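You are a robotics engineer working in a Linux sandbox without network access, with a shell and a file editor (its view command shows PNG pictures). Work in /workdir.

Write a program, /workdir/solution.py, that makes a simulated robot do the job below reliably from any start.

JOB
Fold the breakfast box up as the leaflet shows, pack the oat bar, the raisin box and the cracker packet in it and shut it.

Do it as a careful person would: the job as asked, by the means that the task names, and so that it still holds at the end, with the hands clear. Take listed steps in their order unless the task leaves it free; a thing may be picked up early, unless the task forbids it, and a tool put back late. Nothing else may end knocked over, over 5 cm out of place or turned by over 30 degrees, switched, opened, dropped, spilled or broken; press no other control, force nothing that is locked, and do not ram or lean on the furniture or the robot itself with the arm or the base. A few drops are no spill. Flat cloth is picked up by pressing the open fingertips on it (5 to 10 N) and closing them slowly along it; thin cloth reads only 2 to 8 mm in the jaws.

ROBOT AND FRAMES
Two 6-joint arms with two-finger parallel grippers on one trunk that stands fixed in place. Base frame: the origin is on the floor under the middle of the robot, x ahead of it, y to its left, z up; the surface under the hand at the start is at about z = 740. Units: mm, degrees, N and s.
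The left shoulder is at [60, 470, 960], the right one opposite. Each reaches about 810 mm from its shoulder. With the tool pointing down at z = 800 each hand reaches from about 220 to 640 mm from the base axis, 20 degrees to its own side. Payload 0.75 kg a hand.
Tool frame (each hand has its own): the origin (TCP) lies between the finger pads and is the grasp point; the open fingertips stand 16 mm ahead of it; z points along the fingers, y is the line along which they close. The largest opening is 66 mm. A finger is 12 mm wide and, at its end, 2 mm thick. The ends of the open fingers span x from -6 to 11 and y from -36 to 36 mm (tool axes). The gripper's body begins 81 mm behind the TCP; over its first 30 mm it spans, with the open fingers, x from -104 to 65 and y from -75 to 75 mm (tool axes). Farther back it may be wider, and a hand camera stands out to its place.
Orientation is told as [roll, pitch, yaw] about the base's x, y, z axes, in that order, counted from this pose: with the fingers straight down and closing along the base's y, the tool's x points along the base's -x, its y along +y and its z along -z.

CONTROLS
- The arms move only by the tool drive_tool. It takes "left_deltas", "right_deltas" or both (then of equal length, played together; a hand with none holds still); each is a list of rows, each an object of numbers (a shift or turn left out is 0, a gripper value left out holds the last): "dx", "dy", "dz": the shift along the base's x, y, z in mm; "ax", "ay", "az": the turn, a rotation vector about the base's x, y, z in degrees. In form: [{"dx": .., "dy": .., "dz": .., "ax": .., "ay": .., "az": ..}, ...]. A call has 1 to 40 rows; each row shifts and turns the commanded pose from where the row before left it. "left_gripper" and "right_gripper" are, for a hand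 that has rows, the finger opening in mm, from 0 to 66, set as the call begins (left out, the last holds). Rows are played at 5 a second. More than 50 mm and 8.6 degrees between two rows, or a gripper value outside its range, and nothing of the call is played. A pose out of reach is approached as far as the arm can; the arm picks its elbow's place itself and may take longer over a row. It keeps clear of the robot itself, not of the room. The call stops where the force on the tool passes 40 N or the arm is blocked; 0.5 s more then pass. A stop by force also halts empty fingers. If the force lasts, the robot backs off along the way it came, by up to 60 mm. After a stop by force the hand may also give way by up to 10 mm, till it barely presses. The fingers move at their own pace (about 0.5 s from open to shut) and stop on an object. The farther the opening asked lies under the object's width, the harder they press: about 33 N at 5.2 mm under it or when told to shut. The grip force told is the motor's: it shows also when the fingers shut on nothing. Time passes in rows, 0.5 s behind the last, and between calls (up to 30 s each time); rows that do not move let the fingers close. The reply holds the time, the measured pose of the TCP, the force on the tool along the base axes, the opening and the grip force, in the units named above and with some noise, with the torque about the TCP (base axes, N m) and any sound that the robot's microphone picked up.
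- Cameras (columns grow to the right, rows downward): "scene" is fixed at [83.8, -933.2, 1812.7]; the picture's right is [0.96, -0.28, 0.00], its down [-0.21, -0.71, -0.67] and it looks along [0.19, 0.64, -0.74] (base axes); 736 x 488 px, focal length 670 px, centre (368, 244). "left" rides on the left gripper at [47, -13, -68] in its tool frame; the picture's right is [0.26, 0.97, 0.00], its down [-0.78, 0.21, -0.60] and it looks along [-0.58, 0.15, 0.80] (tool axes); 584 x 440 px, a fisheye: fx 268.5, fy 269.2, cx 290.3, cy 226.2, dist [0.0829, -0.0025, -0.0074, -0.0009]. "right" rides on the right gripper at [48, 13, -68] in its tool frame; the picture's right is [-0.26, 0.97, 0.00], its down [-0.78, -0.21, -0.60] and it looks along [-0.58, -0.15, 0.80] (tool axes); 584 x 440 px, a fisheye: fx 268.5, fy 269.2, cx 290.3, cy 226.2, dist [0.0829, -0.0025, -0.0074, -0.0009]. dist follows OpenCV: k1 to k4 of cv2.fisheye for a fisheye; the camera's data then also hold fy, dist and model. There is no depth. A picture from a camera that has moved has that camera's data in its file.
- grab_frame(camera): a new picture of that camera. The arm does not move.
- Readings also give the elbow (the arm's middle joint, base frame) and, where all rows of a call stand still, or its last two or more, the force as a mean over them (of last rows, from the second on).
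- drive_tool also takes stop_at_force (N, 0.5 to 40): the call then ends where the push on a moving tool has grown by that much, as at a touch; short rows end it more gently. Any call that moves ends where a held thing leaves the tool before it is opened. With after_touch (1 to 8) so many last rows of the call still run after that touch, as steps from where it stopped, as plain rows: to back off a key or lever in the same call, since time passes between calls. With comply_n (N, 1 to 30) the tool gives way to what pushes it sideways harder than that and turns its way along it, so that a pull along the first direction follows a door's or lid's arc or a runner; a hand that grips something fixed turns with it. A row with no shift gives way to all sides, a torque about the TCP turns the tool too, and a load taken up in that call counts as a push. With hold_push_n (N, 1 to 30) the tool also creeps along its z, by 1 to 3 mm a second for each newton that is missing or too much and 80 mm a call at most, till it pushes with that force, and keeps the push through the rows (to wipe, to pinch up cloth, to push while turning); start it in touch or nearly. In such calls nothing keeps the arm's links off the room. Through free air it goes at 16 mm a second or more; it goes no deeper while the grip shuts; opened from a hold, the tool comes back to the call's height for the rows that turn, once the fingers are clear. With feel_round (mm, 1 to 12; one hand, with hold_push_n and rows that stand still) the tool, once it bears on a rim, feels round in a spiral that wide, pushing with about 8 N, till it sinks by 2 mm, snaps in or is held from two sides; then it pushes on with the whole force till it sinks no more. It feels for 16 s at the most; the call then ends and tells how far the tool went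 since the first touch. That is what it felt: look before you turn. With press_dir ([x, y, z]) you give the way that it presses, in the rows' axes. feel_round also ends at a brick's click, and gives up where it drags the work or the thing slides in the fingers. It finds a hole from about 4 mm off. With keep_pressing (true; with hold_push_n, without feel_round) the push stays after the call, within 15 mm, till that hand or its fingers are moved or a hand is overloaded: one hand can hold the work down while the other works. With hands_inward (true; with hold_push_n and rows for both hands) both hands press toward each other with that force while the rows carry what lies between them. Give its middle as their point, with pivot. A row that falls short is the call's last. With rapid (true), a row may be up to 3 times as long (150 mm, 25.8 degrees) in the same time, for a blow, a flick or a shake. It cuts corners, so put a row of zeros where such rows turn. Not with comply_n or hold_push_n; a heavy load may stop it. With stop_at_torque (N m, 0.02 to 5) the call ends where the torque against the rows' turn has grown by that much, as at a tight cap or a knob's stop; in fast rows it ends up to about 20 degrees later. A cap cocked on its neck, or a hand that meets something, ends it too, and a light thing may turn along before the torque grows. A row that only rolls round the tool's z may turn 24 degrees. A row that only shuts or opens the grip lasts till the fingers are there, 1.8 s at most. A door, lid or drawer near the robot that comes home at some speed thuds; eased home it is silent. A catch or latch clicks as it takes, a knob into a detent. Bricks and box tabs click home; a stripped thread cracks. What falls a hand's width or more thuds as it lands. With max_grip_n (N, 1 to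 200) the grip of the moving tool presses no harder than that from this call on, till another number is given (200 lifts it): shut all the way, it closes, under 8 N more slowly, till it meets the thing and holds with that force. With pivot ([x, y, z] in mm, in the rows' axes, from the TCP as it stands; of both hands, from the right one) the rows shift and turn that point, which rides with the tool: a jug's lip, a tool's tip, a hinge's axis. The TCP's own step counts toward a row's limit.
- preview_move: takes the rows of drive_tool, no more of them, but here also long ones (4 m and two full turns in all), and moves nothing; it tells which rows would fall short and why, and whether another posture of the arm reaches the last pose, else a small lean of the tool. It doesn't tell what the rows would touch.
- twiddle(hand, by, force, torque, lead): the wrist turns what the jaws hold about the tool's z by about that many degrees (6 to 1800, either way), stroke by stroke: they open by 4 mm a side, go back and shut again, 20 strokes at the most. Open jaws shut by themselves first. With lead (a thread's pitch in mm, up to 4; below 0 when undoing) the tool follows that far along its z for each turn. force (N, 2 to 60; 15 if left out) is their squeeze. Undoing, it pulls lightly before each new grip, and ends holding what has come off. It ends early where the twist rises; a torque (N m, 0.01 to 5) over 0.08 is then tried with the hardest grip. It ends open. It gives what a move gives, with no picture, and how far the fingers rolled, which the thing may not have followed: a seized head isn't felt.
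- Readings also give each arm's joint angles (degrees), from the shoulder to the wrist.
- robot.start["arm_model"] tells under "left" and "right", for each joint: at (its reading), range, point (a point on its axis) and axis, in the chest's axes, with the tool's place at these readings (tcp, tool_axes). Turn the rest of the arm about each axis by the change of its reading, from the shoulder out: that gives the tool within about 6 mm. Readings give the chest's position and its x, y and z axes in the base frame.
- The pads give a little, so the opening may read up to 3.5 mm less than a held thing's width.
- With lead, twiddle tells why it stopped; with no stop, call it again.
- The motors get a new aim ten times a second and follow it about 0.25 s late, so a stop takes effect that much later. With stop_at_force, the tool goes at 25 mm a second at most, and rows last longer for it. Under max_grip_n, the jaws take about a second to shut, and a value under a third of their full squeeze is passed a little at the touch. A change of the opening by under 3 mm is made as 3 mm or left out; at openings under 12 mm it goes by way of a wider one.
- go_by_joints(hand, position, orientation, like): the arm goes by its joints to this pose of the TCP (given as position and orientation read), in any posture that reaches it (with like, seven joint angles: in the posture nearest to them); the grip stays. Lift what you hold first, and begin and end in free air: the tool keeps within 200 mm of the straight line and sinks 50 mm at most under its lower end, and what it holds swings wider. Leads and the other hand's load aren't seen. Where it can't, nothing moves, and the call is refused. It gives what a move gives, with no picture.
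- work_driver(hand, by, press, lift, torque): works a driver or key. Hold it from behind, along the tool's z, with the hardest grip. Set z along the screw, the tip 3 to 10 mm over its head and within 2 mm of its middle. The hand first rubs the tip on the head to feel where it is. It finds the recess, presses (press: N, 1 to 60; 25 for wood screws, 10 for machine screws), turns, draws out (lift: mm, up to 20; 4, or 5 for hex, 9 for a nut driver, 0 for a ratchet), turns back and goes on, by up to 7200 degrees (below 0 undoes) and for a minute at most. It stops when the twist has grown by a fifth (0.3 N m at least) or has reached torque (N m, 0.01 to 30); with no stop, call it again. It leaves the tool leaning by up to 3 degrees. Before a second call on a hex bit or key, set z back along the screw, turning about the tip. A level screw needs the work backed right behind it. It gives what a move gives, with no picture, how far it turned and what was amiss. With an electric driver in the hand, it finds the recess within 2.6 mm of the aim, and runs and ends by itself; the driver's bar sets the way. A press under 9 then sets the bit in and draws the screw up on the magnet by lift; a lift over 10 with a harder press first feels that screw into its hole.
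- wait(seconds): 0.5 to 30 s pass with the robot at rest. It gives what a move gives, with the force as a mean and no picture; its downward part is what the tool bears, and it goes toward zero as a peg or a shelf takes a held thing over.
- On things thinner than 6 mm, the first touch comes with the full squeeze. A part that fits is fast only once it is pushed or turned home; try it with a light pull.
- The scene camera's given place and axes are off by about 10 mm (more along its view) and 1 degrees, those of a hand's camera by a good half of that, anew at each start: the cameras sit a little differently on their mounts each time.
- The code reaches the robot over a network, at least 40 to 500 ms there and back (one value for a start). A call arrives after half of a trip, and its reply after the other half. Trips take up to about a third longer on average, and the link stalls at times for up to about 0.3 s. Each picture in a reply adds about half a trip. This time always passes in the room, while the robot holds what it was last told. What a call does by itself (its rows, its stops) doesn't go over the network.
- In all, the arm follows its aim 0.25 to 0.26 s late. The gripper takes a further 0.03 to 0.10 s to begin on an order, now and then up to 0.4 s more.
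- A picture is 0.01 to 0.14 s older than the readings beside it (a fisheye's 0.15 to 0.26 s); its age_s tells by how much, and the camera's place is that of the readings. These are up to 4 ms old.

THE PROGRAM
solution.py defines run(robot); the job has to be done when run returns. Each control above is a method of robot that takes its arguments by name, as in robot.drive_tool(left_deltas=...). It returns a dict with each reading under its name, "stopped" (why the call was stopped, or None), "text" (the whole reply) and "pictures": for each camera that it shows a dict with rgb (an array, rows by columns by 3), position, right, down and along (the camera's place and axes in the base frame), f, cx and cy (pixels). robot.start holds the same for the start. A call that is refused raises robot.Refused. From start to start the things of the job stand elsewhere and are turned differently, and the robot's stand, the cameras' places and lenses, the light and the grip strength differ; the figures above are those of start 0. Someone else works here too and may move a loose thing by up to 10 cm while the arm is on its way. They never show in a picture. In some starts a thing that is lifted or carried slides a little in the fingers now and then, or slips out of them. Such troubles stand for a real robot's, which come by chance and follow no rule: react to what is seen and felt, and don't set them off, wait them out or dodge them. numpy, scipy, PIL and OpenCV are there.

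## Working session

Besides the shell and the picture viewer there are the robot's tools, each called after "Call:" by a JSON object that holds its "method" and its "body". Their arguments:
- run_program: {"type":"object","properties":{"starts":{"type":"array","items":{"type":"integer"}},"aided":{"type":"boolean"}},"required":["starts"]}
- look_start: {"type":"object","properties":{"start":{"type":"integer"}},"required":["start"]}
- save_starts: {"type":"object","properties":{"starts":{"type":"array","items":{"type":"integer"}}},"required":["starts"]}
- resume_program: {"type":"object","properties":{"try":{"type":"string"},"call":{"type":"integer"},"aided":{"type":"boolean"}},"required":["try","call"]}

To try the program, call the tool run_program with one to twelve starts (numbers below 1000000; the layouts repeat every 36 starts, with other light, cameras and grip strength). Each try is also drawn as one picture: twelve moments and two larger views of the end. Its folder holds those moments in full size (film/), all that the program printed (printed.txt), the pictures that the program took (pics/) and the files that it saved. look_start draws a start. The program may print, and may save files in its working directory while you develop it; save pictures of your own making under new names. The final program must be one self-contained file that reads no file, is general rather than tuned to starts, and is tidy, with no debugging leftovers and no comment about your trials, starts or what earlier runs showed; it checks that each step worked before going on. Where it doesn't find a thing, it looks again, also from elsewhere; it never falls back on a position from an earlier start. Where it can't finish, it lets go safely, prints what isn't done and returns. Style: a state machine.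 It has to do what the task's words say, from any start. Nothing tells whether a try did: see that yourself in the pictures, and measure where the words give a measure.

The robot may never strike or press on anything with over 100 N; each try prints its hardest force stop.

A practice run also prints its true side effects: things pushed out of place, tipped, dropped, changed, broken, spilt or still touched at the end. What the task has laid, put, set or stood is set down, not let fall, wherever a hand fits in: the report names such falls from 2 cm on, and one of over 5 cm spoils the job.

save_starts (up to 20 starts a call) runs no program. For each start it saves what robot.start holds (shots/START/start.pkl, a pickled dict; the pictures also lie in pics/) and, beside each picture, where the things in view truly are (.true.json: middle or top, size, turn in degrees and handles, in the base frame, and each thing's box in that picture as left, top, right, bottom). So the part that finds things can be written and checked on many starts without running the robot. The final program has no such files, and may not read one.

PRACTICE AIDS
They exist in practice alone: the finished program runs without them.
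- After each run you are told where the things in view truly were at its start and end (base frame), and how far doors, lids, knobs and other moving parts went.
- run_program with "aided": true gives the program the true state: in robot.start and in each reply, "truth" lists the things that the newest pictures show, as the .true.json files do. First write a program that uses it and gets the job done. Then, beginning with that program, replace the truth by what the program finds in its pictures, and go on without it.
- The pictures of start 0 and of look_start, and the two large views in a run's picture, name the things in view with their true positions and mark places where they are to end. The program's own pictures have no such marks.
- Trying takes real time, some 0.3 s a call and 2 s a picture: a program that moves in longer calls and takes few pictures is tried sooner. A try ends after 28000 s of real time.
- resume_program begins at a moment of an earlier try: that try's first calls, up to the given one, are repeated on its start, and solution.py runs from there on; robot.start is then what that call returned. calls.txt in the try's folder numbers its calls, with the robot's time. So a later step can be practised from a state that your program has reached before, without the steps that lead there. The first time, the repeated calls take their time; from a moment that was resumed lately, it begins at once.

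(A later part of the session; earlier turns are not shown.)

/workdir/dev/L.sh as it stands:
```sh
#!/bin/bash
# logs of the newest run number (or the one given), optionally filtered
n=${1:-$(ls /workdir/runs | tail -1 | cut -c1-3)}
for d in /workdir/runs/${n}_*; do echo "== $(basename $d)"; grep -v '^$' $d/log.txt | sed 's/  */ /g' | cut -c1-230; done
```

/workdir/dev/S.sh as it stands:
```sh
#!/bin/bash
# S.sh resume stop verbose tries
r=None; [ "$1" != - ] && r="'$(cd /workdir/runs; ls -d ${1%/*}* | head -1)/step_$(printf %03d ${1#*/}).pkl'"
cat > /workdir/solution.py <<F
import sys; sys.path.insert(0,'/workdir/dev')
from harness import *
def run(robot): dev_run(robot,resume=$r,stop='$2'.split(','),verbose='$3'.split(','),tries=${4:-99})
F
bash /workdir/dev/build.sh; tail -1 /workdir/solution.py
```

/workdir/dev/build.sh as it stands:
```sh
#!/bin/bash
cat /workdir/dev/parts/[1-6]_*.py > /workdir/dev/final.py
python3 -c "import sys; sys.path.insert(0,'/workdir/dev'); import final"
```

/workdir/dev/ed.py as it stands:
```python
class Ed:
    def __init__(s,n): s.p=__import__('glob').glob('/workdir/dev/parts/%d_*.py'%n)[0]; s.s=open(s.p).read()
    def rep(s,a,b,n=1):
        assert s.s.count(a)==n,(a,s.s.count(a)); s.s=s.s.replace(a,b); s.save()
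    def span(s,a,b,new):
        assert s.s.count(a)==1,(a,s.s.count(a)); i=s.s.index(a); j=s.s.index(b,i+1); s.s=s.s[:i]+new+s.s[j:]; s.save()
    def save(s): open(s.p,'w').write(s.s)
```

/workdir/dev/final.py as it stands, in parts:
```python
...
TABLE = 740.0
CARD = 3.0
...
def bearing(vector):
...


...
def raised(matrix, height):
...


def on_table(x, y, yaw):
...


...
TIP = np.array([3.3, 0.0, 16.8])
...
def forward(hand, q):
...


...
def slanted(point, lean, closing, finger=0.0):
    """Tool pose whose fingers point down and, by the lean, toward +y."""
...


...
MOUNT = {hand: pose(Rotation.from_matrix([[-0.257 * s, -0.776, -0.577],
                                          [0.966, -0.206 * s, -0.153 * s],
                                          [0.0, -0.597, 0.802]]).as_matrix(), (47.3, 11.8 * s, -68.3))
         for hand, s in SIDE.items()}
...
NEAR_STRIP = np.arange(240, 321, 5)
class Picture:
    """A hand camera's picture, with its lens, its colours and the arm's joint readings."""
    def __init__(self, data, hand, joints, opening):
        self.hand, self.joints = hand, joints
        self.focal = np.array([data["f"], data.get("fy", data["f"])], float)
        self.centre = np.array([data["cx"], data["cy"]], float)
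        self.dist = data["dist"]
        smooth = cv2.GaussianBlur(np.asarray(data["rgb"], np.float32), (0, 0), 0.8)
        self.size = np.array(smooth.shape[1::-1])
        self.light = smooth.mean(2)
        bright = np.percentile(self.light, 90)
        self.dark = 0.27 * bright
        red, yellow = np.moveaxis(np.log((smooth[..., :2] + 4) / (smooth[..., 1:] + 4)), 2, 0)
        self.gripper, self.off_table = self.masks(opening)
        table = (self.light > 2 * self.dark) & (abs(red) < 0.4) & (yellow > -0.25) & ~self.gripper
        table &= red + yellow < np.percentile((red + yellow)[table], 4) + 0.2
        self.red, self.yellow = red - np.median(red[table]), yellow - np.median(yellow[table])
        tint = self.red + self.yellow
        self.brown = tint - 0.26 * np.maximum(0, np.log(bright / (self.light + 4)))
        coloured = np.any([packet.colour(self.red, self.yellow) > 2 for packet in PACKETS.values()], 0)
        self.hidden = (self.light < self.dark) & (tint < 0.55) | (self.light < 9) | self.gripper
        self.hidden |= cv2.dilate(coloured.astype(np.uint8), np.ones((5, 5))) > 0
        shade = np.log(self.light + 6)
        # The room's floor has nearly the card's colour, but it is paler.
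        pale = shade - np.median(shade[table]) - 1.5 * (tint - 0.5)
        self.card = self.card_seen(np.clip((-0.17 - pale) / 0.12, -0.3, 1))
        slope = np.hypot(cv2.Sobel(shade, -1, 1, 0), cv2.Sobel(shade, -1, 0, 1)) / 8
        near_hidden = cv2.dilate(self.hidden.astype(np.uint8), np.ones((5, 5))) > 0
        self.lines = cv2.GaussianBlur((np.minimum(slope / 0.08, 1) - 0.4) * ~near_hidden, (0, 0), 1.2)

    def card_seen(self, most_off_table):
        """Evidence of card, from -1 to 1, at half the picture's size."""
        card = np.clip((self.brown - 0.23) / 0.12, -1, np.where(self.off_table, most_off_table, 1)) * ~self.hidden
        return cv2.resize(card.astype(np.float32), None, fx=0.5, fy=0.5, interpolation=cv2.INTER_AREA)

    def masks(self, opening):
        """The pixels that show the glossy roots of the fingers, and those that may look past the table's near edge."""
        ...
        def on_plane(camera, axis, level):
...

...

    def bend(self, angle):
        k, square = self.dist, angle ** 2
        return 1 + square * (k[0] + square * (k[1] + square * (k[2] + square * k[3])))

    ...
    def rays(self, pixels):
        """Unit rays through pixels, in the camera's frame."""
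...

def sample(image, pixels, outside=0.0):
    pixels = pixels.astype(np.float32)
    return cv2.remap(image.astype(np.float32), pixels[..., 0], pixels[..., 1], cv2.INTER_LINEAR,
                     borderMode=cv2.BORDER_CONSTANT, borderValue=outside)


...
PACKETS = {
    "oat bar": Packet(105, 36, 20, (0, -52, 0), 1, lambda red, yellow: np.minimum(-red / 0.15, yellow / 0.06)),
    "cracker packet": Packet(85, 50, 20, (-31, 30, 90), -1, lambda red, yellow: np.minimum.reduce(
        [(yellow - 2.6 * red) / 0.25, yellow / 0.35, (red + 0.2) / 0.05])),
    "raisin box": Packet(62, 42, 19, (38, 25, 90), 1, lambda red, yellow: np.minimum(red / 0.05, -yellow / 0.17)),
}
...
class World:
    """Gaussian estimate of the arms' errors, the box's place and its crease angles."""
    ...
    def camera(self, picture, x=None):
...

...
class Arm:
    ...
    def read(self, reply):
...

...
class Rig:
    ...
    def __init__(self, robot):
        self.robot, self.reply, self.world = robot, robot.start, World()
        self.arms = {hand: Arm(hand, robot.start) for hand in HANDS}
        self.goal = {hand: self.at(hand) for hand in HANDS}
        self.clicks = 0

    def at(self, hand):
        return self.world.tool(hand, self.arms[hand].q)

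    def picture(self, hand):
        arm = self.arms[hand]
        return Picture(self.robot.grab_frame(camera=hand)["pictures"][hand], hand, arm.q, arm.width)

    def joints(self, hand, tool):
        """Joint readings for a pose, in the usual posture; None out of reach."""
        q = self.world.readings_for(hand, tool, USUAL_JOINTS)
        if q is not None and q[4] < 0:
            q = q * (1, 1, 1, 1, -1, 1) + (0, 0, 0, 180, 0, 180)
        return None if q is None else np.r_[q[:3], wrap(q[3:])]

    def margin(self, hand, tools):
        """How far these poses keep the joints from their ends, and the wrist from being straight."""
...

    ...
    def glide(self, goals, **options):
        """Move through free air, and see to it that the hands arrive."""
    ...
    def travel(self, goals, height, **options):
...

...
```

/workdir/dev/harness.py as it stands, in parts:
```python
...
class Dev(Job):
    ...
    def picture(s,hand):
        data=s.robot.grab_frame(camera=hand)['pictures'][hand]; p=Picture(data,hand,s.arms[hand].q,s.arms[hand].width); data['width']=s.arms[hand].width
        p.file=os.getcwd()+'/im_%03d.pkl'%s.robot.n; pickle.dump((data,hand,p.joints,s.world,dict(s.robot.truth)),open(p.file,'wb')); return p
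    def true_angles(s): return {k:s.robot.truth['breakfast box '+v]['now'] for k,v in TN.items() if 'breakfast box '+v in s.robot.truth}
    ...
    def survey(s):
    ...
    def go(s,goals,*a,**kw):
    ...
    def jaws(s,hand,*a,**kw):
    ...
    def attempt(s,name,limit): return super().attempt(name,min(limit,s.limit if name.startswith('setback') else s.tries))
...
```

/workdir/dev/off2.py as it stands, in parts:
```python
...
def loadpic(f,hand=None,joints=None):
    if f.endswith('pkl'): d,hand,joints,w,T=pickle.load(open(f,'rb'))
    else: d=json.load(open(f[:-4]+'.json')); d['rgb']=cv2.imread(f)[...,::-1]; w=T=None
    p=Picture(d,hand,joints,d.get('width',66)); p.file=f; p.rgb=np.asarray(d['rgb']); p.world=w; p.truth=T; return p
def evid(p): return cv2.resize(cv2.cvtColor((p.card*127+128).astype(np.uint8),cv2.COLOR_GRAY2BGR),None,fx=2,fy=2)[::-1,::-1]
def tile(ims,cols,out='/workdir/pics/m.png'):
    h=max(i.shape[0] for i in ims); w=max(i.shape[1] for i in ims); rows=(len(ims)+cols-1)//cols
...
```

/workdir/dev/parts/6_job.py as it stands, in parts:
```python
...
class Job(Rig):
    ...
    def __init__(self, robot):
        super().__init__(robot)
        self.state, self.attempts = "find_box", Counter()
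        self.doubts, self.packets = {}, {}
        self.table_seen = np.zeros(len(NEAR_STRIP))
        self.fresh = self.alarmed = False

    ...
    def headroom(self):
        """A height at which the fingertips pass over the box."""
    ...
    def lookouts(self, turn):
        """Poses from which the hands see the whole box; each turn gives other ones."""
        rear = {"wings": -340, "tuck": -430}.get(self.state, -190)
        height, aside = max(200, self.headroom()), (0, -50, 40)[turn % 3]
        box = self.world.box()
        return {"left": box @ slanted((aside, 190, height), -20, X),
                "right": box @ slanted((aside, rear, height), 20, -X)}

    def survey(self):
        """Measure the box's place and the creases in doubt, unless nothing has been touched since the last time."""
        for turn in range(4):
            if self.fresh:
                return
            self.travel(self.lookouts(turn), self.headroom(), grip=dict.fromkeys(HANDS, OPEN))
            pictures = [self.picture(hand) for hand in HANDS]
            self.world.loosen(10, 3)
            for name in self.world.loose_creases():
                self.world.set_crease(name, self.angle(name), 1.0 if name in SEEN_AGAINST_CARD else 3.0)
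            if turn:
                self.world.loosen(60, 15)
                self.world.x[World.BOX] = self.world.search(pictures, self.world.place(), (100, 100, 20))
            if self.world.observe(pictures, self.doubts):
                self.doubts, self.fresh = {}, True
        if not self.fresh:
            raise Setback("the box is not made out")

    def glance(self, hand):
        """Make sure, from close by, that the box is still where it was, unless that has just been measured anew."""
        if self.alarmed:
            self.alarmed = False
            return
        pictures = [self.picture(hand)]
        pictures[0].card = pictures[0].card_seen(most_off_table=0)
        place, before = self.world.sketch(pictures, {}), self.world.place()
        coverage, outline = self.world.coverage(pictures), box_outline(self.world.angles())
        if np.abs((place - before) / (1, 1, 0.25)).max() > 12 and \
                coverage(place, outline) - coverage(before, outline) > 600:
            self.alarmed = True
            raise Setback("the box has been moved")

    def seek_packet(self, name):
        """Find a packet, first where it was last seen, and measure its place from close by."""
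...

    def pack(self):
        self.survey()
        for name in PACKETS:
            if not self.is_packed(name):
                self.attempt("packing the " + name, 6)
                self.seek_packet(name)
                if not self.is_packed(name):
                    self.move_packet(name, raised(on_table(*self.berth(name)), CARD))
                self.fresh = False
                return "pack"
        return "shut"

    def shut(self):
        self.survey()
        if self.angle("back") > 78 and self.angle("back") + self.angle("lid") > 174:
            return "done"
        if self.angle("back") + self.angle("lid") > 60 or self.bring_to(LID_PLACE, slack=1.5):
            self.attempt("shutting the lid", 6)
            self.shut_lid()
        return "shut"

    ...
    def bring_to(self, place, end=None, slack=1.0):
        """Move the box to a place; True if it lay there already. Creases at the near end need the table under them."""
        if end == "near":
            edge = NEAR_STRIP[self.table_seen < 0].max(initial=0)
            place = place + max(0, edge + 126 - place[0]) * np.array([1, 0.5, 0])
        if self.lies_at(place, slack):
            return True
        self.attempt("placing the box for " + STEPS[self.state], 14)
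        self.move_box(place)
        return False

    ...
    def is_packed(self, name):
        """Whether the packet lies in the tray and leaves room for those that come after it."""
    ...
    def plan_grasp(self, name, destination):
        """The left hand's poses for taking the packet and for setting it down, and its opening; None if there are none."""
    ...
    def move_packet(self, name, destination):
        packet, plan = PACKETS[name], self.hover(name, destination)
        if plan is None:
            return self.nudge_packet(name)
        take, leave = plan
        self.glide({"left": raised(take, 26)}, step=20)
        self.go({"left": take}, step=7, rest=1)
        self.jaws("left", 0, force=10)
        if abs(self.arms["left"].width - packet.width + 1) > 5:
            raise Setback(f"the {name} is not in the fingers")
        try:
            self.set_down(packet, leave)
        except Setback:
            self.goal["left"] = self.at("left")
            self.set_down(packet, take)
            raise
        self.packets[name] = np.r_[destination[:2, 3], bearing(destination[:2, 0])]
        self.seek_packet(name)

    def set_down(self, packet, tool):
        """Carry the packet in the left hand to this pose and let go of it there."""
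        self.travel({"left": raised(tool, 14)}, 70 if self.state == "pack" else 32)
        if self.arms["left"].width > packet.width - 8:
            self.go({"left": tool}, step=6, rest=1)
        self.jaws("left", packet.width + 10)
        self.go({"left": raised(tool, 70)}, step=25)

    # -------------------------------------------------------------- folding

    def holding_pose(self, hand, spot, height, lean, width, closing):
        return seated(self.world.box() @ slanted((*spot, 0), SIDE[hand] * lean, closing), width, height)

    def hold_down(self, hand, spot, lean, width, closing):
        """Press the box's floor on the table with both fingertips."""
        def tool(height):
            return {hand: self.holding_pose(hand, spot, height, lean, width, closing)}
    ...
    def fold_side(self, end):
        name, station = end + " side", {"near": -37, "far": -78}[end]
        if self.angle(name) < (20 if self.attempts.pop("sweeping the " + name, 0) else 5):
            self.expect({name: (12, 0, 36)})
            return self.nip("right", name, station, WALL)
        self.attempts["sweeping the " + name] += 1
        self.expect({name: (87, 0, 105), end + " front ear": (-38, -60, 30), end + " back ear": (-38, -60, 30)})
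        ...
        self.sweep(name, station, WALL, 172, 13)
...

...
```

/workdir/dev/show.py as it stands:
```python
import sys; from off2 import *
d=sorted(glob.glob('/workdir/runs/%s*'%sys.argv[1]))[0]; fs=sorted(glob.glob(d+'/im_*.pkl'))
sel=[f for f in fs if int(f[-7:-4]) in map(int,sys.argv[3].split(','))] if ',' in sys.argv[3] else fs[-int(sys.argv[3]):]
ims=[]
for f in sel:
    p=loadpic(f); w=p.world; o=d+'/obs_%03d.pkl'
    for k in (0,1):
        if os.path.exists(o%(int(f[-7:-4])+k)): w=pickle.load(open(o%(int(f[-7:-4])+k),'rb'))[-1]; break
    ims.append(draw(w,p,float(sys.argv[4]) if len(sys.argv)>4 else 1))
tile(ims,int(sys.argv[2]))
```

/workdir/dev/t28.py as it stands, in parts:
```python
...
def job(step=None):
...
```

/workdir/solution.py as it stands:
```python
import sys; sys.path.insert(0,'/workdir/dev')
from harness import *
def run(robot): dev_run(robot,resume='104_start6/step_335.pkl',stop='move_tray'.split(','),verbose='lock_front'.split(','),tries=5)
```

View /workdir/pics/m.png

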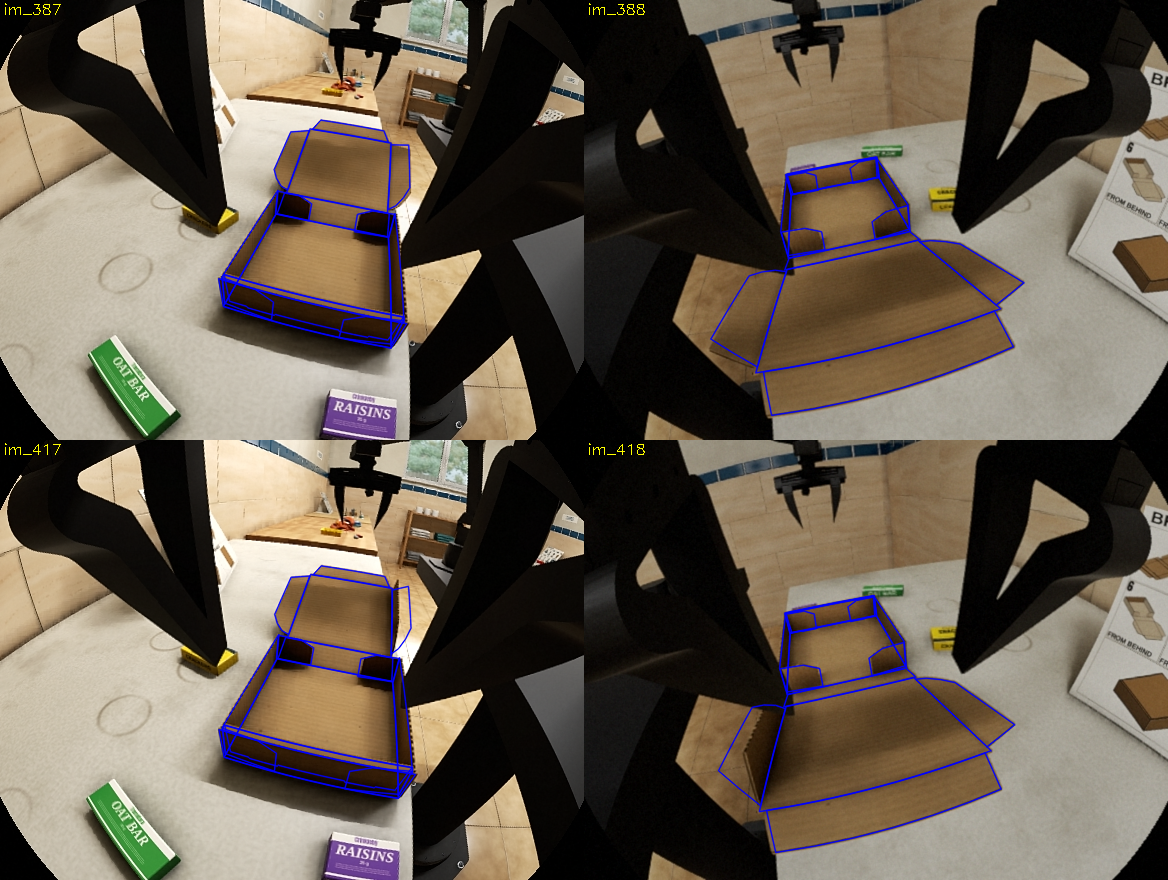

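```bash
cd /workdir/dev; python3 - <<'E'
from ed import Ed
e=Ed(3)
e.rep('''        self.gripper, self.off_table = self.masks(opening)
''','''        # The glossy roots of the fingers are not dark, so they are told by where they lie.
        fingers = self.on_plane(MOUNT[hand], 0, TIP[0])
        self.gripper = (fingers[..., 2] < 2) & (abs(fingers[..., 1]) > opening / 2 - 6)
''')
e.span('''        self.card = self.card_seen(np.clip(''','''        slope = np.hypot(''','''        off_table = self.on_plane(forward(hand, joints) @ MOUNT[hand], 2, TABLE)[..., 0] < NEAR_STRIP[-1]
        most = np.where(off_table, np.clip((-0.17 - pale) / 0.12, -0.3, 1), 1)
        self.card = halved(np.clip((self.brown - 0.23) / 0.12, -1, most) * ~self.hidden)
''')
e.span('''    def card_seen(self, most_off_table):''','''    def bend(self, angle):''','''    def on_plane(self, camera, axis, level):
        """For each pixel, the point where its ray comes down on a plane across this axis."""
        columns, rows = self.size
        ways = self.rays(np.mgrid[2:columns:4, 2:rows:4].T) @ camera[:3, :3].T
        points = camera[:3, 3] + ways * (level - camera[axis, 3]) / np.minimum(ways[..., [axis]], -1e-3)
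        return cv2.resize(points, (columns, rows), interpolation=cv2.INTER_NEAREST)

    def discount_floor(self, camera, edge):
        """Take nothing for card that is seen beyond a table's edge at this x."""
        beyond = halved(self.on_plane(camera, 2, TABLE)[..., 0]) < edge
        self.card = np.where(beyond, np.minimum(self.card, 0), self.card)

''')
e.rep('''def sample(image, pixels, outside=0.0):''','''def halved(image):
    return cv2.resize(image.astype(np.float32), None, fx=0.5, fy=0.5, interpolation=cv2.INTER_AREA)


def sample(image, pixels, outside=0.0):''')
e=Ed(5)
e.rep('''        self.clicks = 0

''','''        self.clicks, self.table_seen = 0, np.zeros(len(NEAR_STRIP))

''')
e.span('''    def picture(self, hand):''','''    def joints(self''','''    def table_edge(self):
        """The x of the table's near edge; 0 if it is not seen within the near strip."""
        return NEAR_STRIP[self.table_seen < 0].max(initial=0)

    def picture(self, hand):
        arm = self.arms[hand]
        picture = Picture(self.robot.grab_frame(camera=hand)["pictures"][hand], hand, arm.q, arm.width)
        if self.table_edge():
            picture.discount_floor(self.world.camera(picture), self.table_edge() + 5)
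        return picture

''')
e=Ed(6)
e.rep('''        self.table_seen = np.zeros(len(NEAR_STRIP))
''','')
e.rep('''        pictures[0].card = pictures[0].card_seen(most_off_table=0)
''','''        pictures[0].discount_floor(self.world.camera(pictures[0]), NEAR_STRIP[-1])
''')
e.rep('''            edge = NEAR_STRIP[self.table_seen < 0].max(initial=0)
            place = place + max(0, edge + 126 - place[0]) * np.array([1, 0.5, 0])
''','''            place = place + max(0, self.table_edge() + 126 - place[0]) * np.array([1, 0.5, 0])
''')
e.span('''        rear = {"wings": -340''','''    def survey(self):''','''        across, rear = {"wings": (-85, -340), "tuck": (0, -430)}.get(self.state, (0, -190))
        height, aside = max(200, self.headroom()), (0, 40, -35)[turn % 3]
        box = self.world.box()
        return {"left": box @ slanted((aside, 190, height), -20, X),
                "right": box @ slanted((across + abs(aside), rear, height), 20, -X)}

''')
s=open('harness.py').read()
s=s.replace("""data['width']=s.arms[hand].width
""","""data['width']=s.arms[hand].width; data['edge']=s.table_edge()
        if s.table_edge(): p.discount_floor(s.world.camera(p),s.table_edge()+5)
""")
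open('harness.py','w').write(s)
s=open('off2.py').read()
s=s.replace("p.truth=T; return p","p.truth=T\n    if d.get('edge'): p.discount_floor(w.camera(p),d['edge']+5)\n    return p")
open('off2.py','w').write(s)
E
bash build.sh; ls /workdir/runs/104_start13/step_* | tail -14 | head -6; python3 - <<'E'
import sys; sys.path.insert(0,'/workdir/dev')
from t28 import *
J=job()
for st,pl in (('wings',(376,139,0)),('wings',(376,167,4)),('wings',(426,184,-4)),('tuck',(376,139,0)),('ears',(368,-62,0))):
    J.state=st; J.world.x[World.BOX]=pl
    print(st,pl,[[round(J.margin(h,[t])) for h,t in J.lookouts(k).items()] for k in range(3)])
E
bash S.sh 104_start13/368 none none
```

```text
/workdir/runs/104_start13/step_356.pkl
/workdir/runs/104_start13/step_359.pkl
/workdir/runs/104_start13/step_368.pkl
/workdir/runs/104_start13/step_385.pkl
/workdir/runs/104_start13/step_415.pkl
/workdir/runs/104_start13/step_437.pkl
wings (376, 139, 0) [[62, 55], [60, 57], [56, 56]]
wings (376, 167, 4) [[58, 57], [61, 60], [51, 59]]
wings (426, 184, -4) [[55, 54], [52, 57], [57, 56]]
tuck (376, 139, 0) [[62, 62], [60, 61], [56, 62]]
ears (368, -62, 0) [[57, 60], [51, 63], [57, 63]]
def run(robot): dev_run(robot,resume='104_start13/step_368.pkl',stop='none'.split(','),verbose='none'.split(','),tries=99)
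```

```bash
cd /workdir/dev; sed -i 's/(across + abs(aside), rear, height)/(across + aside, rear, height)/; s/(0, 40, -35)\[turn % 3\]/(0, 45, -35)[turn % 3]/' parts/6_job.py; bash S.sh 104_start13/368 none none; python3 - <<'E'
import sys; sys.path.insert(0,'/workdir/dev')
from t28 import *
J=job()
for st,pl in (('wings',(376,139,0)),('wings',(376,167,4))):
    J.state=st; J.world.x[World.BOX]=pl
    print(st,pl,[[round(J.margin(h,[t])) for h,t in J.lookouts(k).items()] for k in range(3)])
E
```

```text
def run(robot): dev_run(robot,resume='104_start13/step_368.pkl',stop='none'.split(','),verbose='none'.split(','),tries=99)
wings (376, 139, 0) [[62, 55], [60, 57], [56, 53]]
wings (376, 167, 4) [[58, 57], [60, 60], [51, 55]]
```

Call:
{"method": "resume_program", "body": {"try": "runs/104_start13", "call": 368, "aided": true}}

```text
start 13: the program ran to its end; ended at 1075 s after 214 calls; force stops 0; side effects: none; picture: runs/109_start13/film.png
truly, at the start (base frame, mm): breakfast box middle [478.0, -175.0, 741.0], turned -161.0 degrees; oat bar middle [555.0, 387.0, 750.0], turned 158.0 degrees; breakfast box inside top [479.0, -177.0, 743.0], turned -161.0 degrees; raisin box middle [468.0, 212.0, 749.0], turned -141.0 degrees; cracker packet middle [613.0, 109.0, 750.0], turned -17.0 degrees; breakfast box front wall middle [438.0, -56.0, 741.0], turned to -0.0 degrees (shut 90.0, open 0.0); breakfast box right front ear middle [323.0, -93.0, 741.0], turned to -0.0 degrees (shut 90.0, open 0.0); breakfast box right side middle [364.0, -214.0, 741.0], turned to 0.0 degrees (shut 90.0, open 0.0); breakfast box wall top middle [429.0, -30.0, 741.0], turned to -0.0 degrees (shut 90.0, open 0.0); breakfast box inner wall middle [420.0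, -5.0, 741.0], turned to 0.0 degrees (shut 90.0, open 0.0); breakfast box left front ear middle [551.0, -16.0, 741.0], turned to -0.0 degrees (shut 90.0, open 0.0); breakfast box left side middle [592.0, -136.0, 741.0], turned to 0.0 degrees (shut 90.0, open 0.0); breakfast box back wall middle [519.0, -294.0, 741.0], turned to -0.0 degrees (shut 90.0, open 0.0); breakfast box right back ear middle [404.0, -332.0, 741.0], turned to 0.0 degrees (shut 90.0, open 0.0); breakfast box left back ear middle [632.0, -255.0, 741.0], turned to 0.0 degrees (shut 90.0, open 0.0); breakfast box lid middle [557.0, -408.0, 741.0], turned to 0.0 degrees (shut 90.0, open 0.0)
truly, at the end (base frame, mm): breakfast box wall top middle [387.0, 265.0, 790.0], turned to 80.9 degrees (shut 90.0, open 0.0); breakfast box front wall middle [387.0, 268.0, 766.0], turned to 89.5 degrees (shut 90.0, open 0.0); breakfast box back wall middle [379.0, 64.0, 766.0], turned to 87.5 degrees (shut 90.0, open 0.0); breakfast box inner wall middle [387.0, 261.0, 767.0], turned to 98.1 degrees (shut 90.0, open 0.0); breakfast box lid middle [383.0, 159.0, 786.0], turned to 94.4 degrees (shut 90.0, open 0.0); breakfast box left side middle [480.0, 162.0, 766.0], turned to 90.2 degrees (shut 90.0, open 0.0); breakfast box right side middle [288.0, 170.0, 766.0], turned to 91.5 degrees (shut 90.0, open 0.0); breakfast box right lid wing middle [291.0, 165.0, 767.0], turned to 89.4 degrees (shut 90.0, open 0.0)
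truly, parts that move: breakfast box front wall turns from 90 (shut) to 0 (open) degrees: -0 at the start, -0.2 to 90.6 on the way, 89.5 at the end; breakfast box right front ear turns from 90 (shut) to 0 (open) degrees: -0 at the start, -78.9 to 164 on the way, 89.6 at the end; breakfast box right side turns from 90 (shut) to 0 (open) degrees: 0 at the start, 0 to 161.4 on the way, 91.5 at the end; breakfast box wall top turns from 90 (shut) to 0 (open) degrees: -0 at the start, -0.2 to 103.9 on the way, 80.9 at the end; breakfast box inner wall turns from 90 (shut) to 0 (open) degrees: 0 at the start, 0 to 110.9 on the way, 98.1 at the end; breakfast box left front ear turns from 90 (shut) to 0 (open) degrees: -0 at the start, -78.6 to 163.7 on the way, 89.6 at the end; breakfast box left side turns from 90 (shut) to 0 (open) degrees: 0 at the start, 0 to 161.1 on the way, 90.2 at the end; breakfast box back wall turns from 90 (shut) to 0 (open) degrees: -0 at the start, -0.8 to 90.5 on the way, 87.5 at the end
The box is folded, packed and shut.
```

```bash
cd /workdir/dev; bash L.sh | cut -c1-200
```

```text
== 109_start13
WINGS 368
 survey 371 t720 [415 167 -0.2] err [-2.3 6.3 -0.2] 270/293
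 > start_wing near
WINGS 385
 survey 388 t746 [416 168 -0.3] err [-1.8 6.4 -0.3] 278/297 back 23/(23.4) lid -1/-1.5 nw 13/14.4 fs 94/90.3
 > fold_wing near
 > sweep near wing
WINGS 415
 survey 418 t788 [410 176 0.3] err [-1.9 5.4 0.3] 347/380 back 21/(20.9) lid -1/-1.3 nw 91/89.4 fs 94/90.3
 > move_box
WINGS 427
 survey 430 t813 [386 153 0.6] err [-2.4 5.8 0.6] 254/281
 > start_wing far
WINGS 444
 survey 447 t842 [386 151 0.7] err [-1.3 6.8 0.7] 256/280 back 21/(21.6) lid -1/-1.7 fw 16/16.3
 > fold_wing far
 > sweep far wing
WINGS 479
 survey 482 t890 [387 152 -2.3] err [-3.2 5.4 0.7] 257/275 back 19/(19.5) lid -1/-1.4 fw 102/98.8
TUCK 482
 > fold_tuck
TUCK 494
 survey 497 t919 [382 163 -2.1] err [-3.3 5.6 0.9] 306/314 back 20/(20.0) lid -1/-1.3 tuck 69/61.6 ns 95/91.5
PACK 497
 packets 499 oat [549 392 159]e[-5.7 5.3 0.7]
 > move_packet oat bar
 packets 502 oat [548 391 158]e[-6.5 4.3 0.4]
 packets 511 oat [383 113 178]e[-0.2 3.7 -0.0]
PACK 511
 survey 514 t948 [382 161 -2.3] err [-3.3 4.4 0.7] 238/270 tuck 69/61.6
 packets 516 cra [612 113 164]e[-1.2 4.1 1.2]
 > move_packet cracker packet
 > nudge_packet cracker packet
PACK 522
 survey 525 t969 [382 162 -2.3] err [-3.1 4.6 0.7] 223/258 tuck 69/61.6 ns 95/(91.5)
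 packets 527 cra [539 183 164]e[-2.4 5.2 0.5]
 > move_packet cracker packet
 packets 530 cra [538 182 164]e[-3.4 4.3 1.4]
 packets 539 cra [352 195 89]e[-0.7 4.0 2.2]
PACK 539
 survey 542 t999 [382 162 -2.2] err [-3.1 4.6 0.8] 241/275 tuck 69/61.6
 packets 544 rai [347 354 179]e[-3.0 3.9 -1.1]
 > move_packet raisin box
 packets 547 rai [347 352 180]e[-2.7 1.9 -0.5]
 packets 556 rai [420 184 87]e[-1.5 3.9 -1.0]
PACK 556
 survey 559 t1030 [382 162 -2.3] err [-3.1 4.7 0.7] 258/295 tuck 69/61.6 ns 95/(91.5)
SHUT 559
 > shut_lid
SHUT 579
 survey 582 t1074 [382 174 -1.5] err [-0.6 8.0 0.5] 359/379 back 89/87.5 lid 89/94.4 tuck 86/85.4 fs 94/(90.2)
PRINT The box is folded, packed and shut.
END 582 t 1074.0
```

```bash
cd /workdir/dev; sed -n '/^PACK 572/,$p' /workdir/runs/104_start5/log.txt | cut -c1-220; ls /workdir/runs/104_start5/im_59* /workdir/runs/104_start5/im_6[012]*; python3 show.py 104_start5 3 593,596,609,612,622,627 0.7
```

```text
/workdir/runs/104_start5/im_590.pkl
/workdir/runs/104_start5/im_591.pkl
/workdir/runs/104_start5/im_593.pkl
/workdir/runs/104_start5/im_596.pkl
/workdir/runs/104_start5/im_606.pkl
/workdir/runs/104_start5/im_607.pkl
/workdir/runs/104_start5/im_609.pkl
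/workdir/runs/104_start5/im_612.pkl
/workdir/runs/104_start5/im_622.pkl
/workdir/runs/104_start5/im_624.pkl
/workdir/runs/104_start5/im_625.pkl
/workdir/runs/104_start5/im_627.pkl
```

```bash
cd /workdir/dev; sed -n '/^PACK 588/,$p' /workdir/runs/104_start5/log.txt | cut -c1-220; sed -n 596,623p /workdir/runs/104_start5/calls.txt
```

```text
596 1131.7 s grab_frame
597 1133.3 s drive_tool
598 1135.1 s drive_tool
599 1140.0 s drive_tool
600 1142.4 s drive_tool
601 1145.0 s drive_tool
602 1145.9 s drive_tool
603 1147.2 s drive_tool
604 1152.4 s drive_tool
605 1153.5 s drive_tool
606 1153.8 s grab_frame
607 1154.1 s grab_frame
608 1159.0 s drive_tool
609 1159.3 s grab_frame
610 1159.8 s preview_move
611 1162.3 s drive_tool
612 1162.5 s grab_frame
613 1164.0 s drive_tool
614 1165.8 s drive_tool
615 1168.3 s drive_tool
616 1170.6 s drive_tool
617 1175.4 s drive_tool
618 1176.5 s drive_tool
619 1177.8 s drive_tool
620 1179.2 s drive_tool
621 1182.7 s drive_tool
622 1183.0 s grab_frame
623 1187.9 s drive_tool
```

View /workdir/pics/m.png

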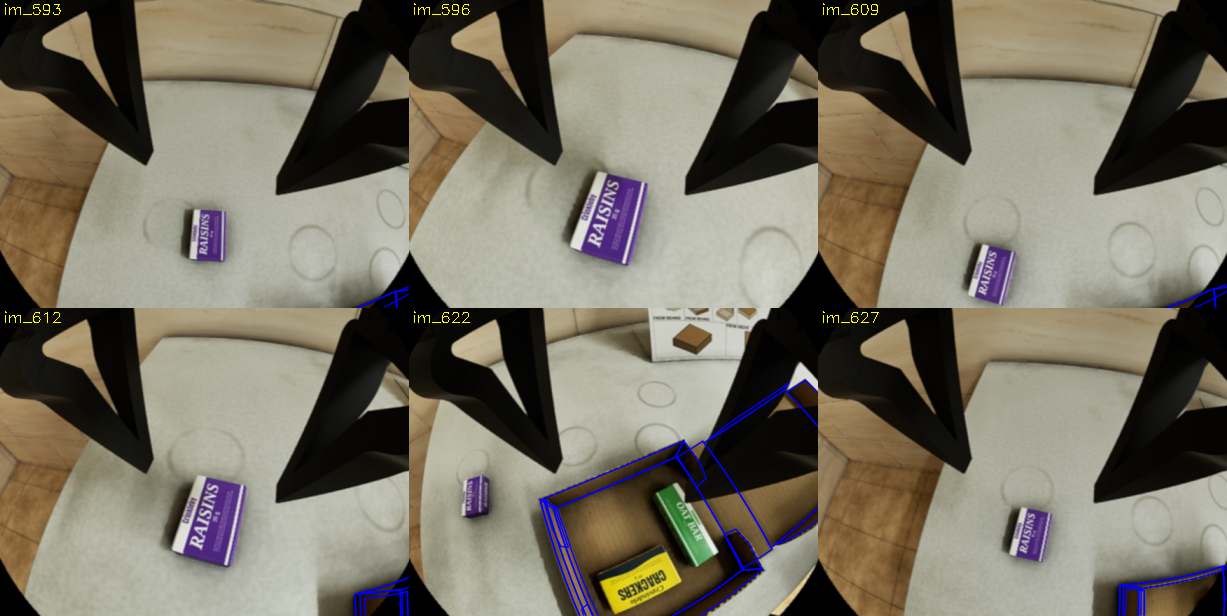

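```bash
cd /workdir/dev; ls /workdir/runs/104_start5/step_* | sed 's/.*step_//' | tr '\n' ' '; sed -n '/SIDE_WALLS/,/EARS/p' /workdir/runs/104_start5/log.txt | cut -c1-160 | head -30; bash S.sh 104_start5/96 ears nip
```

```text
000.pkl 012.pkl 030.pkl 044.pkl 058.pkl 068.pkl 078.pkl 096.pkl 107.pkl 120.pkl 152.pkl 164.pkl 176.pkl 188.pkl 200.pkl 234.pkl 237.pkl 246.pkl 264.pkl 282.pkl 294.pkl 312.pkl 330.pkl 333.pkl 342.pkl 353.pkl 373.pkl 391.pkl 394.pkl 409.pkl 412.pkl 425.pkl 437.pkl 440.pkl 454.pkl 484.pkl 501.pkl 537.pkl 540.pkl 552.pkl 555.pkl 569.pkl 586.pkl 603.pkl 622.pkl 639.pkl 642.pkl 662.pkl SIDE_WALLS 96
  survey 99 t189 [404 -62 1.9] err [0.1 1.4 -0.2]  318/324
  > nip right near side
SIDE_WALLS 107
  survey 112 t211 [402 -60 1.7] err [0.1 1.9 -0.3]  316/320 ns 3/(4.2)
  > nip right near side
SIDE_WALLS 120
  survey 123 t232 [407 -60 1.1] err [-0.0 1.8 -0.1]  309/318 ns 14/(16.5)
  > sweep near side
SIDE_WALLS 152
  survey 155 t274 [409 -58 1.7] err [-0.2 2.0 -0.3]  308/319 ns 95/(91.6) nfe -48/-41.1 nbe -39/-41.1
  > move_box
SIDE_WALLS 164
  survey 167 t298 [380 -51 1.2] err [-0.1 2.3 -0.2]  311/325 nfe -48/-41.0
  > nip right far side
SIDE_WALLS 176
  survey 179 t320 [376 -54 0.7] err [0.4 2.5 -0.3]  306/315 nfe -47/-41.0 fs 3/(3.6)
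  > nip right far side
SIDE_WALLS 188
  survey 191 t342 [365 -59 -0.3] err [0.6 2.7 -0.2]  291/300 nfe -47/-40.9 fs 13/(14.3)
  > move_box
SIDE_WALLS 200
  survey 203 t366 [368 -56 -0.4] err [0.7 2.7 -0.2]  299/312 nfe -47/-40.8
  > sweep far side
SIDE_WALLS 234
  survey 237 t410 [366 -57 -1.5] err [0.8 2.5 -0.1]  285/338 nfe -47/-40.8 fs 92/(90.9) ffe -41/-38.8 fbe -38/-38.8
EARS 237
def run(robot): dev_run(robot,resume='104_start5/step_096.pkl',stop='ears'.split(','),verbose='nip'.split(','),tries=99)
```

Call:
{"method": "resume_program", "body": {"try": "runs/104_start5", "call": 96, "aided": true}}

```text
start 5: the program ran to its end; ended at 450 s after 165 calls; force stops 0; side effects: none; picture: runs/110_start5/film.png
truly, at the start (base frame, mm): breakfast box middle [337.0, -155.0, 741.0], turned -165.0 degrees; oat bar middle [391.0, 140.0, 750.0], turned -165.0 degrees; breakfast box inside top [337.0, -157.0, 743.0], turned -165.0 degrees; raisin box middle [546.0, 119.0, 749.0], turned -85.0 degrees; cracker packet middle [448.0, 251.0, 750.0], turned -105.0 degrees; breakfast box inner wall middle [291.0, 19.0, 741.0], turned to 0.0 degrees (shut 90.0, open 0.0); breakfast box right side middle [220.0, -186.0, 741.0], turned to 0.0 degrees (shut 90.0, open 0.0); breakfast box wall top middle [297.0, -7.0, 741.0], turned to 0.0 degrees (shut 90.0, open 0.0); breakfast box front wall middle [304.0, -34.0, 741.0], turned to -0.0 degrees (shut 90.0, open 0.0); breakfast box back wall middle [369.0, -277.0, 741.0], turned to -0.0 degrees (shut 90.0, open 0.0); breakfast box left side middle [453.0, -124.0, 741.0], turned to 0.0 degrees (shut 90.0, open 0.0); breakfast box left front ear middle [420.0, -1.0, 741.0], turned to -0.0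 degrees (shut 90.0, open 0.0); breakfast box right front ear middle [187.0, -63.0, 741.0], turned to -0.0 degrees (shut 90.0, open 0.0); breakfast box right back ear middle [252.0, -307.0, 741.0], turned to 0.0 degrees (shut 90.0, open 0.0); breakfast box left back ear middle [485.0, -245.0, 741.0], turned to 0.0 degrees (shut 90.0, open 0.0); breakfast box lid middle [400.0, -393.0, 741.0], turned to 0.0 degrees (shut 90.0, open 0.0)
truly, at the end (base frame, mm): breakfast box middle [374.0, -56.0, 741.0], turned 179.0 degrees; oat bar middle [481.0, 354.0, 750.0], turned -180.0 degrees; breakfast box inside top [374.0, -58.0, 743.0], turned 179.0 degrees; raisin box middle [589.0, 356.0, 749.0], turned 0.0 degrees; cracker packet middle [358.0, 343.0, 750.0], turned 180.0 degrees; breakfast box inner wall middle [377.0, 124.0, 742.0], turned to 0.1 degrees (shut 90.0, open 0.0); breakfast box wall top middle [376.0, 97.0, 742.0], turned to -0.1 degrees (shut 90.0, open 0.0); breakfast box lid middle [370.0, -303.0, 742.0], turned to -0.0 degrees (shut 90.0, open 0.0); breakfast box back wall middle [372.0, -182.0, 741.0], turned to 0.0 degrees (shut 90.0, open 0.0); breakfast box front wall middle [376.0, 69.0, 742.0], turned to 0.1 degrees (shut 90.0, open 0.0); breakfast box left back ear middle [485.0, -178.0, 765.0], turned to -37.2 degrees (shut 90.0, open 0.0); breakfast box right front ear middle [260.0, 66.0, 765.0], turned to -41.0 degrees (shut 90.0, open 0.0); breakfast box left front ear middle [490.0, 63.0, 766.0], turned to -37.2 degrees (shut 90.0, open 0.0); breakfast box right back ear middle [257.0, -173.0, 765.0], turned to -41.1 degrees (shut 90.0, open 0.0); breakfast box left lid wing middle [480.0, -308.0, 742.0], turned to 0.2 degrees (shut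 90.0, open 0.0); breakfast box right lid wing middle [259.0, -304.0, 742.0], turned to 0.2 degrees (shut 90.0, open 0.0)
truly, parts that move: breakfast box inner wall turns from 90 (shut) to 0 (open) degrees: 0 at the start, 0 to 0.3 on the way, 0.1 at the end; breakfast box right side turns from 90 (shut) to 0 (open) degrees: 0 at the start, 0 to 161.5 on the way, 89.7 at the end; breakfast box wall top turns from 90 (shut) to 0 (open) degrees: 0 at the start, -0.2 to 0 on the way, -0.1 at the end; breakfast box front wall turns from 90 (shut) to 0 (open) degrees: -0 at the start, -0 to 0.6 on the way, 0.1 at the end; breakfast box back wall turns from 90 (shut) to 0 (open) degrees: -0 at the start, -0.7 to 0.4 on the way, 0 at the end; breakfast box left side turns from 90 (shut) to 0 (open) degrees: 0 at the start, 0 to 160.6 on the way, 90 at the end; breakfast box left front ear turns from 90 (shut) to 0 (open) degrees: -0 at the start, -76.6 to 0.4 on the way, -37.2 at the end; breakfast box right front ear turns from 90 (shut) to 0 (open) degrees: -0 at the start, -78.9 to -0 on the way, -41 at the end
Setback at the side walls: the box has been moved
Setback at the side walls: the box has been moved
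```

```bash
cd /workdir/dev; bash L.sh | cut -c1-200
```

```text
== 110_start5
SIDE_WALLS 96
 survey 99 t189 [404 -61 1.8] err [-0.2 1.7 -0.2] 318/324
 > nip right near side
 nip:10 100 r [-119 -36 27] e [1.2 0.8 0.6] F [1, 2, 2] w66 ns=0.1 404.0 -63.0
PRINT Setback at the side walls: the box has been moved
 > let_go
SIDE_WALLS 105
 survey 108 t202 [404 -61 1.9] err [0.1 1.8 -0.1] 318/324
 > nip right near side
 nip:10 109 r [-121 -38 28] e [-1.1 -0.8 1.7] F [1, 1, 4] w66 ns=0.1 404.0 -63.0
 nip:12 110 r [-121 -39 8.0] e [-1.1 -2.4 -0.7] F [-2, -2, 3] w66 ns=0.1 404.0 -63.0
 nip:13 111 r [-122 -41 0.6] e [-1.9 -4.2 -1.1] F [-6, -9, 16] w65 ns=0.1 405.0 -63.0
 nip:14 112 r [-120 -41 0.8] e [-1.8 -3.9 -1.0] F [-7, -10, 22] w59 ns=0.1 404.0 -63.0
 jaws 113 w54.5 g17 [-118 -40 1.0] ns=0.1
 nip:19 114 r [-109 -39 14.8] e [0.6 -1.9 -3.6] F [-7, -7, 14] w39 ns=5.3 404.0 -61.0
 nip:20 115 r [-112 -37 55] e [0.6 0.4 -2.4] F [9, 9, -3] w42 ns=5.3 404.0 -62.0
SIDE_WALLS 115
 survey 118 t221 [404 -59 1.9] err [0.2 2.4 -0.3] 317/322 ns 4/(5.3)
 > nip right near side
 nip:10 119 r [-119 -35 28] e [1.4 1.8 0.9] F [1, 2, 3] w66 ns=5.3 404.0 -62.0
PRINT Setback at the side walls: the box has been moved
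 > let_go
SIDE_WALLS 124
 survey 127 t234 [404 -59 1.9] err [0.3 2.6 -0.2] 312/320 ns 4/(5.3)
 > nip right near side
 nip:10 128 r [-120 -34 29] e [-0.4 3.0 2.0] F [0, 2, 3] w66 ns=5.3 404.0 -62.0
 nip:12 129 r [-120 -35 9.2] e [0.5 1.6 0.5] F [1, 1, 4] w66 ns=5.3 404.0 -62.0
 nip:13 130 r [-121 -38 0.9] e [-0.7 -1.2 -0.8] F [0, 0, 13] w65 ns=5.3 404.0 -62.0
 nip:14 131 r [-119 -39 1.0] e [-1.0 -1.5 -0.8] F [-6, -7, 17] w59 ns=5.3 403.0 -61.0
 jaws 132 w53.6 g16 [-119 -38 1.2] ns=5.7
 nip:19 133 r [-113 -36 17.0] e [-3.8 1.5 -1.0] F [-9, -7, 18] w44 ns=41.8 408.0 -60.0
 nip:20 134 r [-113 -35 55] e [-0.5 1.6 -1.3] F [8, 8, -3] w47 ns=15.6 409.0 -60.0
SIDE_WALLS 134
 survey 137 t254 [410 -58 1.4] err [0.4 2.1 -0.2] 309/322 ns 13/(15.6)
 > move_box
 > drag_blank
SIDE_WALLS 144
 survey 147 t272 [402 -55 0.9] err [0.5 2.4 -0.2] 318/321
 > sweep near side
SIDE_WALLS 176
 survey 179 t314 [404 -53 1.3] err [-0.0 2.6 -0.2] 317/329 ns 95/(92.0) nfe -44/-41.2 nbe -39/-41.2
 > move_box
SIDE_WALLS 188
 survey 191 t338 [380 -48 1.3] err [0.2 3.1 -0.2] 314/322
 > nip right far side
 nip:10 192 r [119 -77 28] e [-0.7 0.6 1.4] F [4, 3, 2] w63 fs=0.3 380.0 -51.0
 nip:12 194 r [120 -77 10.7] e [-0.3 0.6 2.0] F [-3, -3, 3] w63 fs=0.3 380.0 -51.0
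 nip:13 195 r [118 -79 2.2] e [-2.3 -1.1 0.5] F [-11, -6, 14] w62 fs=0.3 380.0 -51.0
 nip:14 196 r [119 -79 2.1] e [1.7 -1.1 0.3] F [10, 8, 10] w59 fs=0.3 380.0 -51.0
 nip:16 197 r [119 -79 2.0] e [1.6 -1.2 0.2] F [13, 9, 17] w59 fs=0.3 380.0 -51.0
 jaws 198 w53.4 g15 [117 -79 1.8] fs=0.3
 nip:19 199 r [108 -80 15.3] e [-0.9 -1.7 -2.6] F [7, 7, 15] w39 fs=2.6 379.0 -51.0
 nip:20 200 r [115 -78 55] e [2.4 -0.1 -1.7] F [0, 0, -5] w42 fs=2.6 374.0 -54.0
SIDE_WALLS 200
 survey 203 t360 [374 -51 0.9] err [0.8 2.8 -0.2] 307/317 fs 1/(2.6)
 > nip right far side
 nip:10 204 r [121 -78 28] e [1.1 0.0 1.5] F [2, 2, 4] w66 fs=2.6 374.0 -54.0
 nip:12 206 r [121 -79 10.8] e [0.6 -0.6 2.1] F [1, 1, 3] w66 fs=2.6 374.0 -54.0
 nip:13 207 r [119 -80 2.0] e [-1.2 -2.1 0.3] F [-4, -3, 14] w65 fs=2.6 374.0 -54.0
 nip:14 208 r [120 -80 2.2] e [1.9 -2.3 0.4] F [12, 7, 10] w59 fs=2.6 375.0 -54.0
 nip:16 209 r [119 -80 2.0] e [1.8 -2.5 0.2] F [6, 3, 18] w58 fs=2.6 375.0 -54.0
 jaws 210 w53.0 g16 [118 -80 1.8] fs=2.7
 nip:19 211 r [112 -82 17.3] e [3.4 -4.1 -0.5] F [11, 7, 14] w45 fs=40.0 372.0 -54.0
 nip:20 212 r [113 -78 55] e [0.9 0.0 -1.5] F [1, 0, -5] w48 fs=14.5 364.0 -58.0
SIDE_WALLS 212
 survey 215 t382 [365 -55 -0.4] err [1.0 3.0 -0.1] 303/307 fs 14/(14.5)
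 > move_box
SIDE_WALLS 224
 survey 227 t405 [377 -52 0.3] err [1.2 2.5 -0.2] 309/316
 > sweep far side
SIDE_WALLS 258
 survey 261 t449 [375 -53 -1.1] err [0.9 2.9 -0.2] 286/338 fs 91/(90.0) ffe -38/-37.2 fbe -38/-37.2
END 261 t 449.7
```

```bash
cd /workdir/dev; python3 - <<'E'
from ed import Ed
e=Ed(3)
e.rep('''        most = np.where(off_table, np.clip((-0.17 - pale) / 0.12, -0.3, 1), 1)
        self.card = halved(np.clip((self.brown - 0.23) / 0.12, -1, most) * ~self.hidden)
''','''        most = np.where(off_table, np.clip((-0.17 - pale) / 0.12, -0.3, 1), 1)
        self.tan, self.card = (halved(np.clip((self.brown - 0.23) / 0.12, -1, top) * ~self.hidden) for top in (1, most))
''')
e.rep('''np.where(beyond, np.minimum(self.card, 0), self.card)''','''np.where(beyond, np.minimum(self.tan, 0), self.tan)''')
e.rep('''        """Take nothing for card that is seen beyond a table's edge at this x."""''','''        """Count everything tan as card, save what is seen beyond a table's edge at this x."""''')
e=Ed(6)
e.rep('''self.attempts.pop("sweeping the " + name, 0) else 5)''','''self.attempts.pop("sweeping the " + name, 0) else 8)''')
e.rep('''        self.doubts, self.packets = {}, {}
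''','''        self.doubts, self.packets, self.fallen = {}, {}, set()
''')
e.span('''    def pack(self):''','''    def shut(self):''','''    def pack(self):
        self.survey()
        for name in PACKETS:
            if name in self.fallen or not self.is_packed(name):
                self.attempt("packing the " + name, 8)
                self.seek_packet(name)
                berth = raised(on_table(*self.berth(name)), CARD)
                if not self.is_packed(name) or name in self.fallen and self.plan_grasp(name, berth):
                    self.move_packet(name, berth)
                else:
                    self.fallen.discard(name)
                self.fresh = False
                return "pack"
        return "shut"

''')
e.span('''        try:
            self.set_down(packet, leave)''','''    # -------------------------------------------------------------- folding''','''        try:
            self.set_down(name, leave)
        except Setback:
            self.goal["left"] = self.at("left")
            self.set_down(name, take)
            raise
        self.packets[name] = np.r_[destination[:2, 3], bearing(destination[:2, 0])]
        self.seek_packet(name)

    def set_down(self, name, tool):
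        """Carry the packet in the left hand to this pose and let go of it there, unless it has slipped out."""
        width = PACKETS[name].width
        self.fallen.add(name)
        self.travel({"left": raised(tool, 14)}, 66 if self.state == "pack" else 32)
        if self.arms["left"].width > width - 8:
            self.go({"left": tool}, step=6, rest=1)
            self.fallen.discard(name)
        self.jaws("left", width + 10)
        self.go({"left": raised(tool, 70)}, step=25)

''')
s=open('harness.py').read()
E
grep -n "PACK 60" -A14 /workdir/runs/104_start5/log.txt | cut -c1-200; bash S.sh - none none
```

```text
141:PACK 603
142-  survey 607 t1153 [383 168 1.1] err [2.4 0.1 0.1]  239/278 tuck 54/58.6 nfe 87/89.6 nw 92/88.3
143-  packets 609 rai [537 395 351]e[3.4 0.5 -0.1]
144-  > move_packet raisin box
145-  packets 612 rai [537 393 352]e[2.8 -0.5 1.0]
146-   STOP 616 stopped in row 5 (left hand): the held thing left the tool; the commanded pose is now the measured one
147-  packets 622 rai [541 396 354]e[5.7 3.2 1.2]
148-PACK 622
149-  survey 625 t1187 [383 168 1.2] err [2.4 -0.2 0.2]  260/300 tuck 54/58.6 nfe 87/89.6 nw 92/88.3 fw 100/97.3
150-  packets 627 rai [538 393 353]e[3.3 0.4 0.2]
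151-  > move_packet raisin box
152-  packets 630 rai [538 392 353]e[2.8 -0.9 0.0]
153-  packets 639 rai [421 195 270]e[4.3 -0.3 -1.6]
154-PACK 639
155-  survey 642 t1221 [384 168 1.1] err [2.8 -0.0 0.1]  244/281 tuck 54/58.6 nfe 87/89.6 nw 93/88.3 fw 100/97.3
def run(robot): dev_run(robot,resume=None,stop='none'.split(','),verbose='none'.split(','),tries=99)
```

```bash
cd /workdir/dev; python3 - <<'E'
from ed import Ed
e=Ed(6)
e.span('''        width = PACKETS[name].width
        self.fallen.add(name)''','''    # -------------------------------------------------------------- folding''','''        width, height = PACKETS[name].width, 70 if self.state == "pack" else 32
        self.fallen.add(name)
        self.travel({"left": raised(tool, height - 12)}, height)
        if self.arms["left"].width > width - 8:
            self.glide({"left": raised(tool, 14)}, step=25)
            self.go({"left": tool}, step=6, rest=1)
        if self.arms["left"].width > width - 8:
            self.fallen.discard(name)
        self.jaws("left", width + 10)
        self.go({"left": raised(tool, 70)}, step=25)

''')
E
bash S.sh - none none
```

```text
def run(robot): dev_run(robot,resume=None,stop='none'.split(','),verbose='none'.split(','),tries=99)
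```

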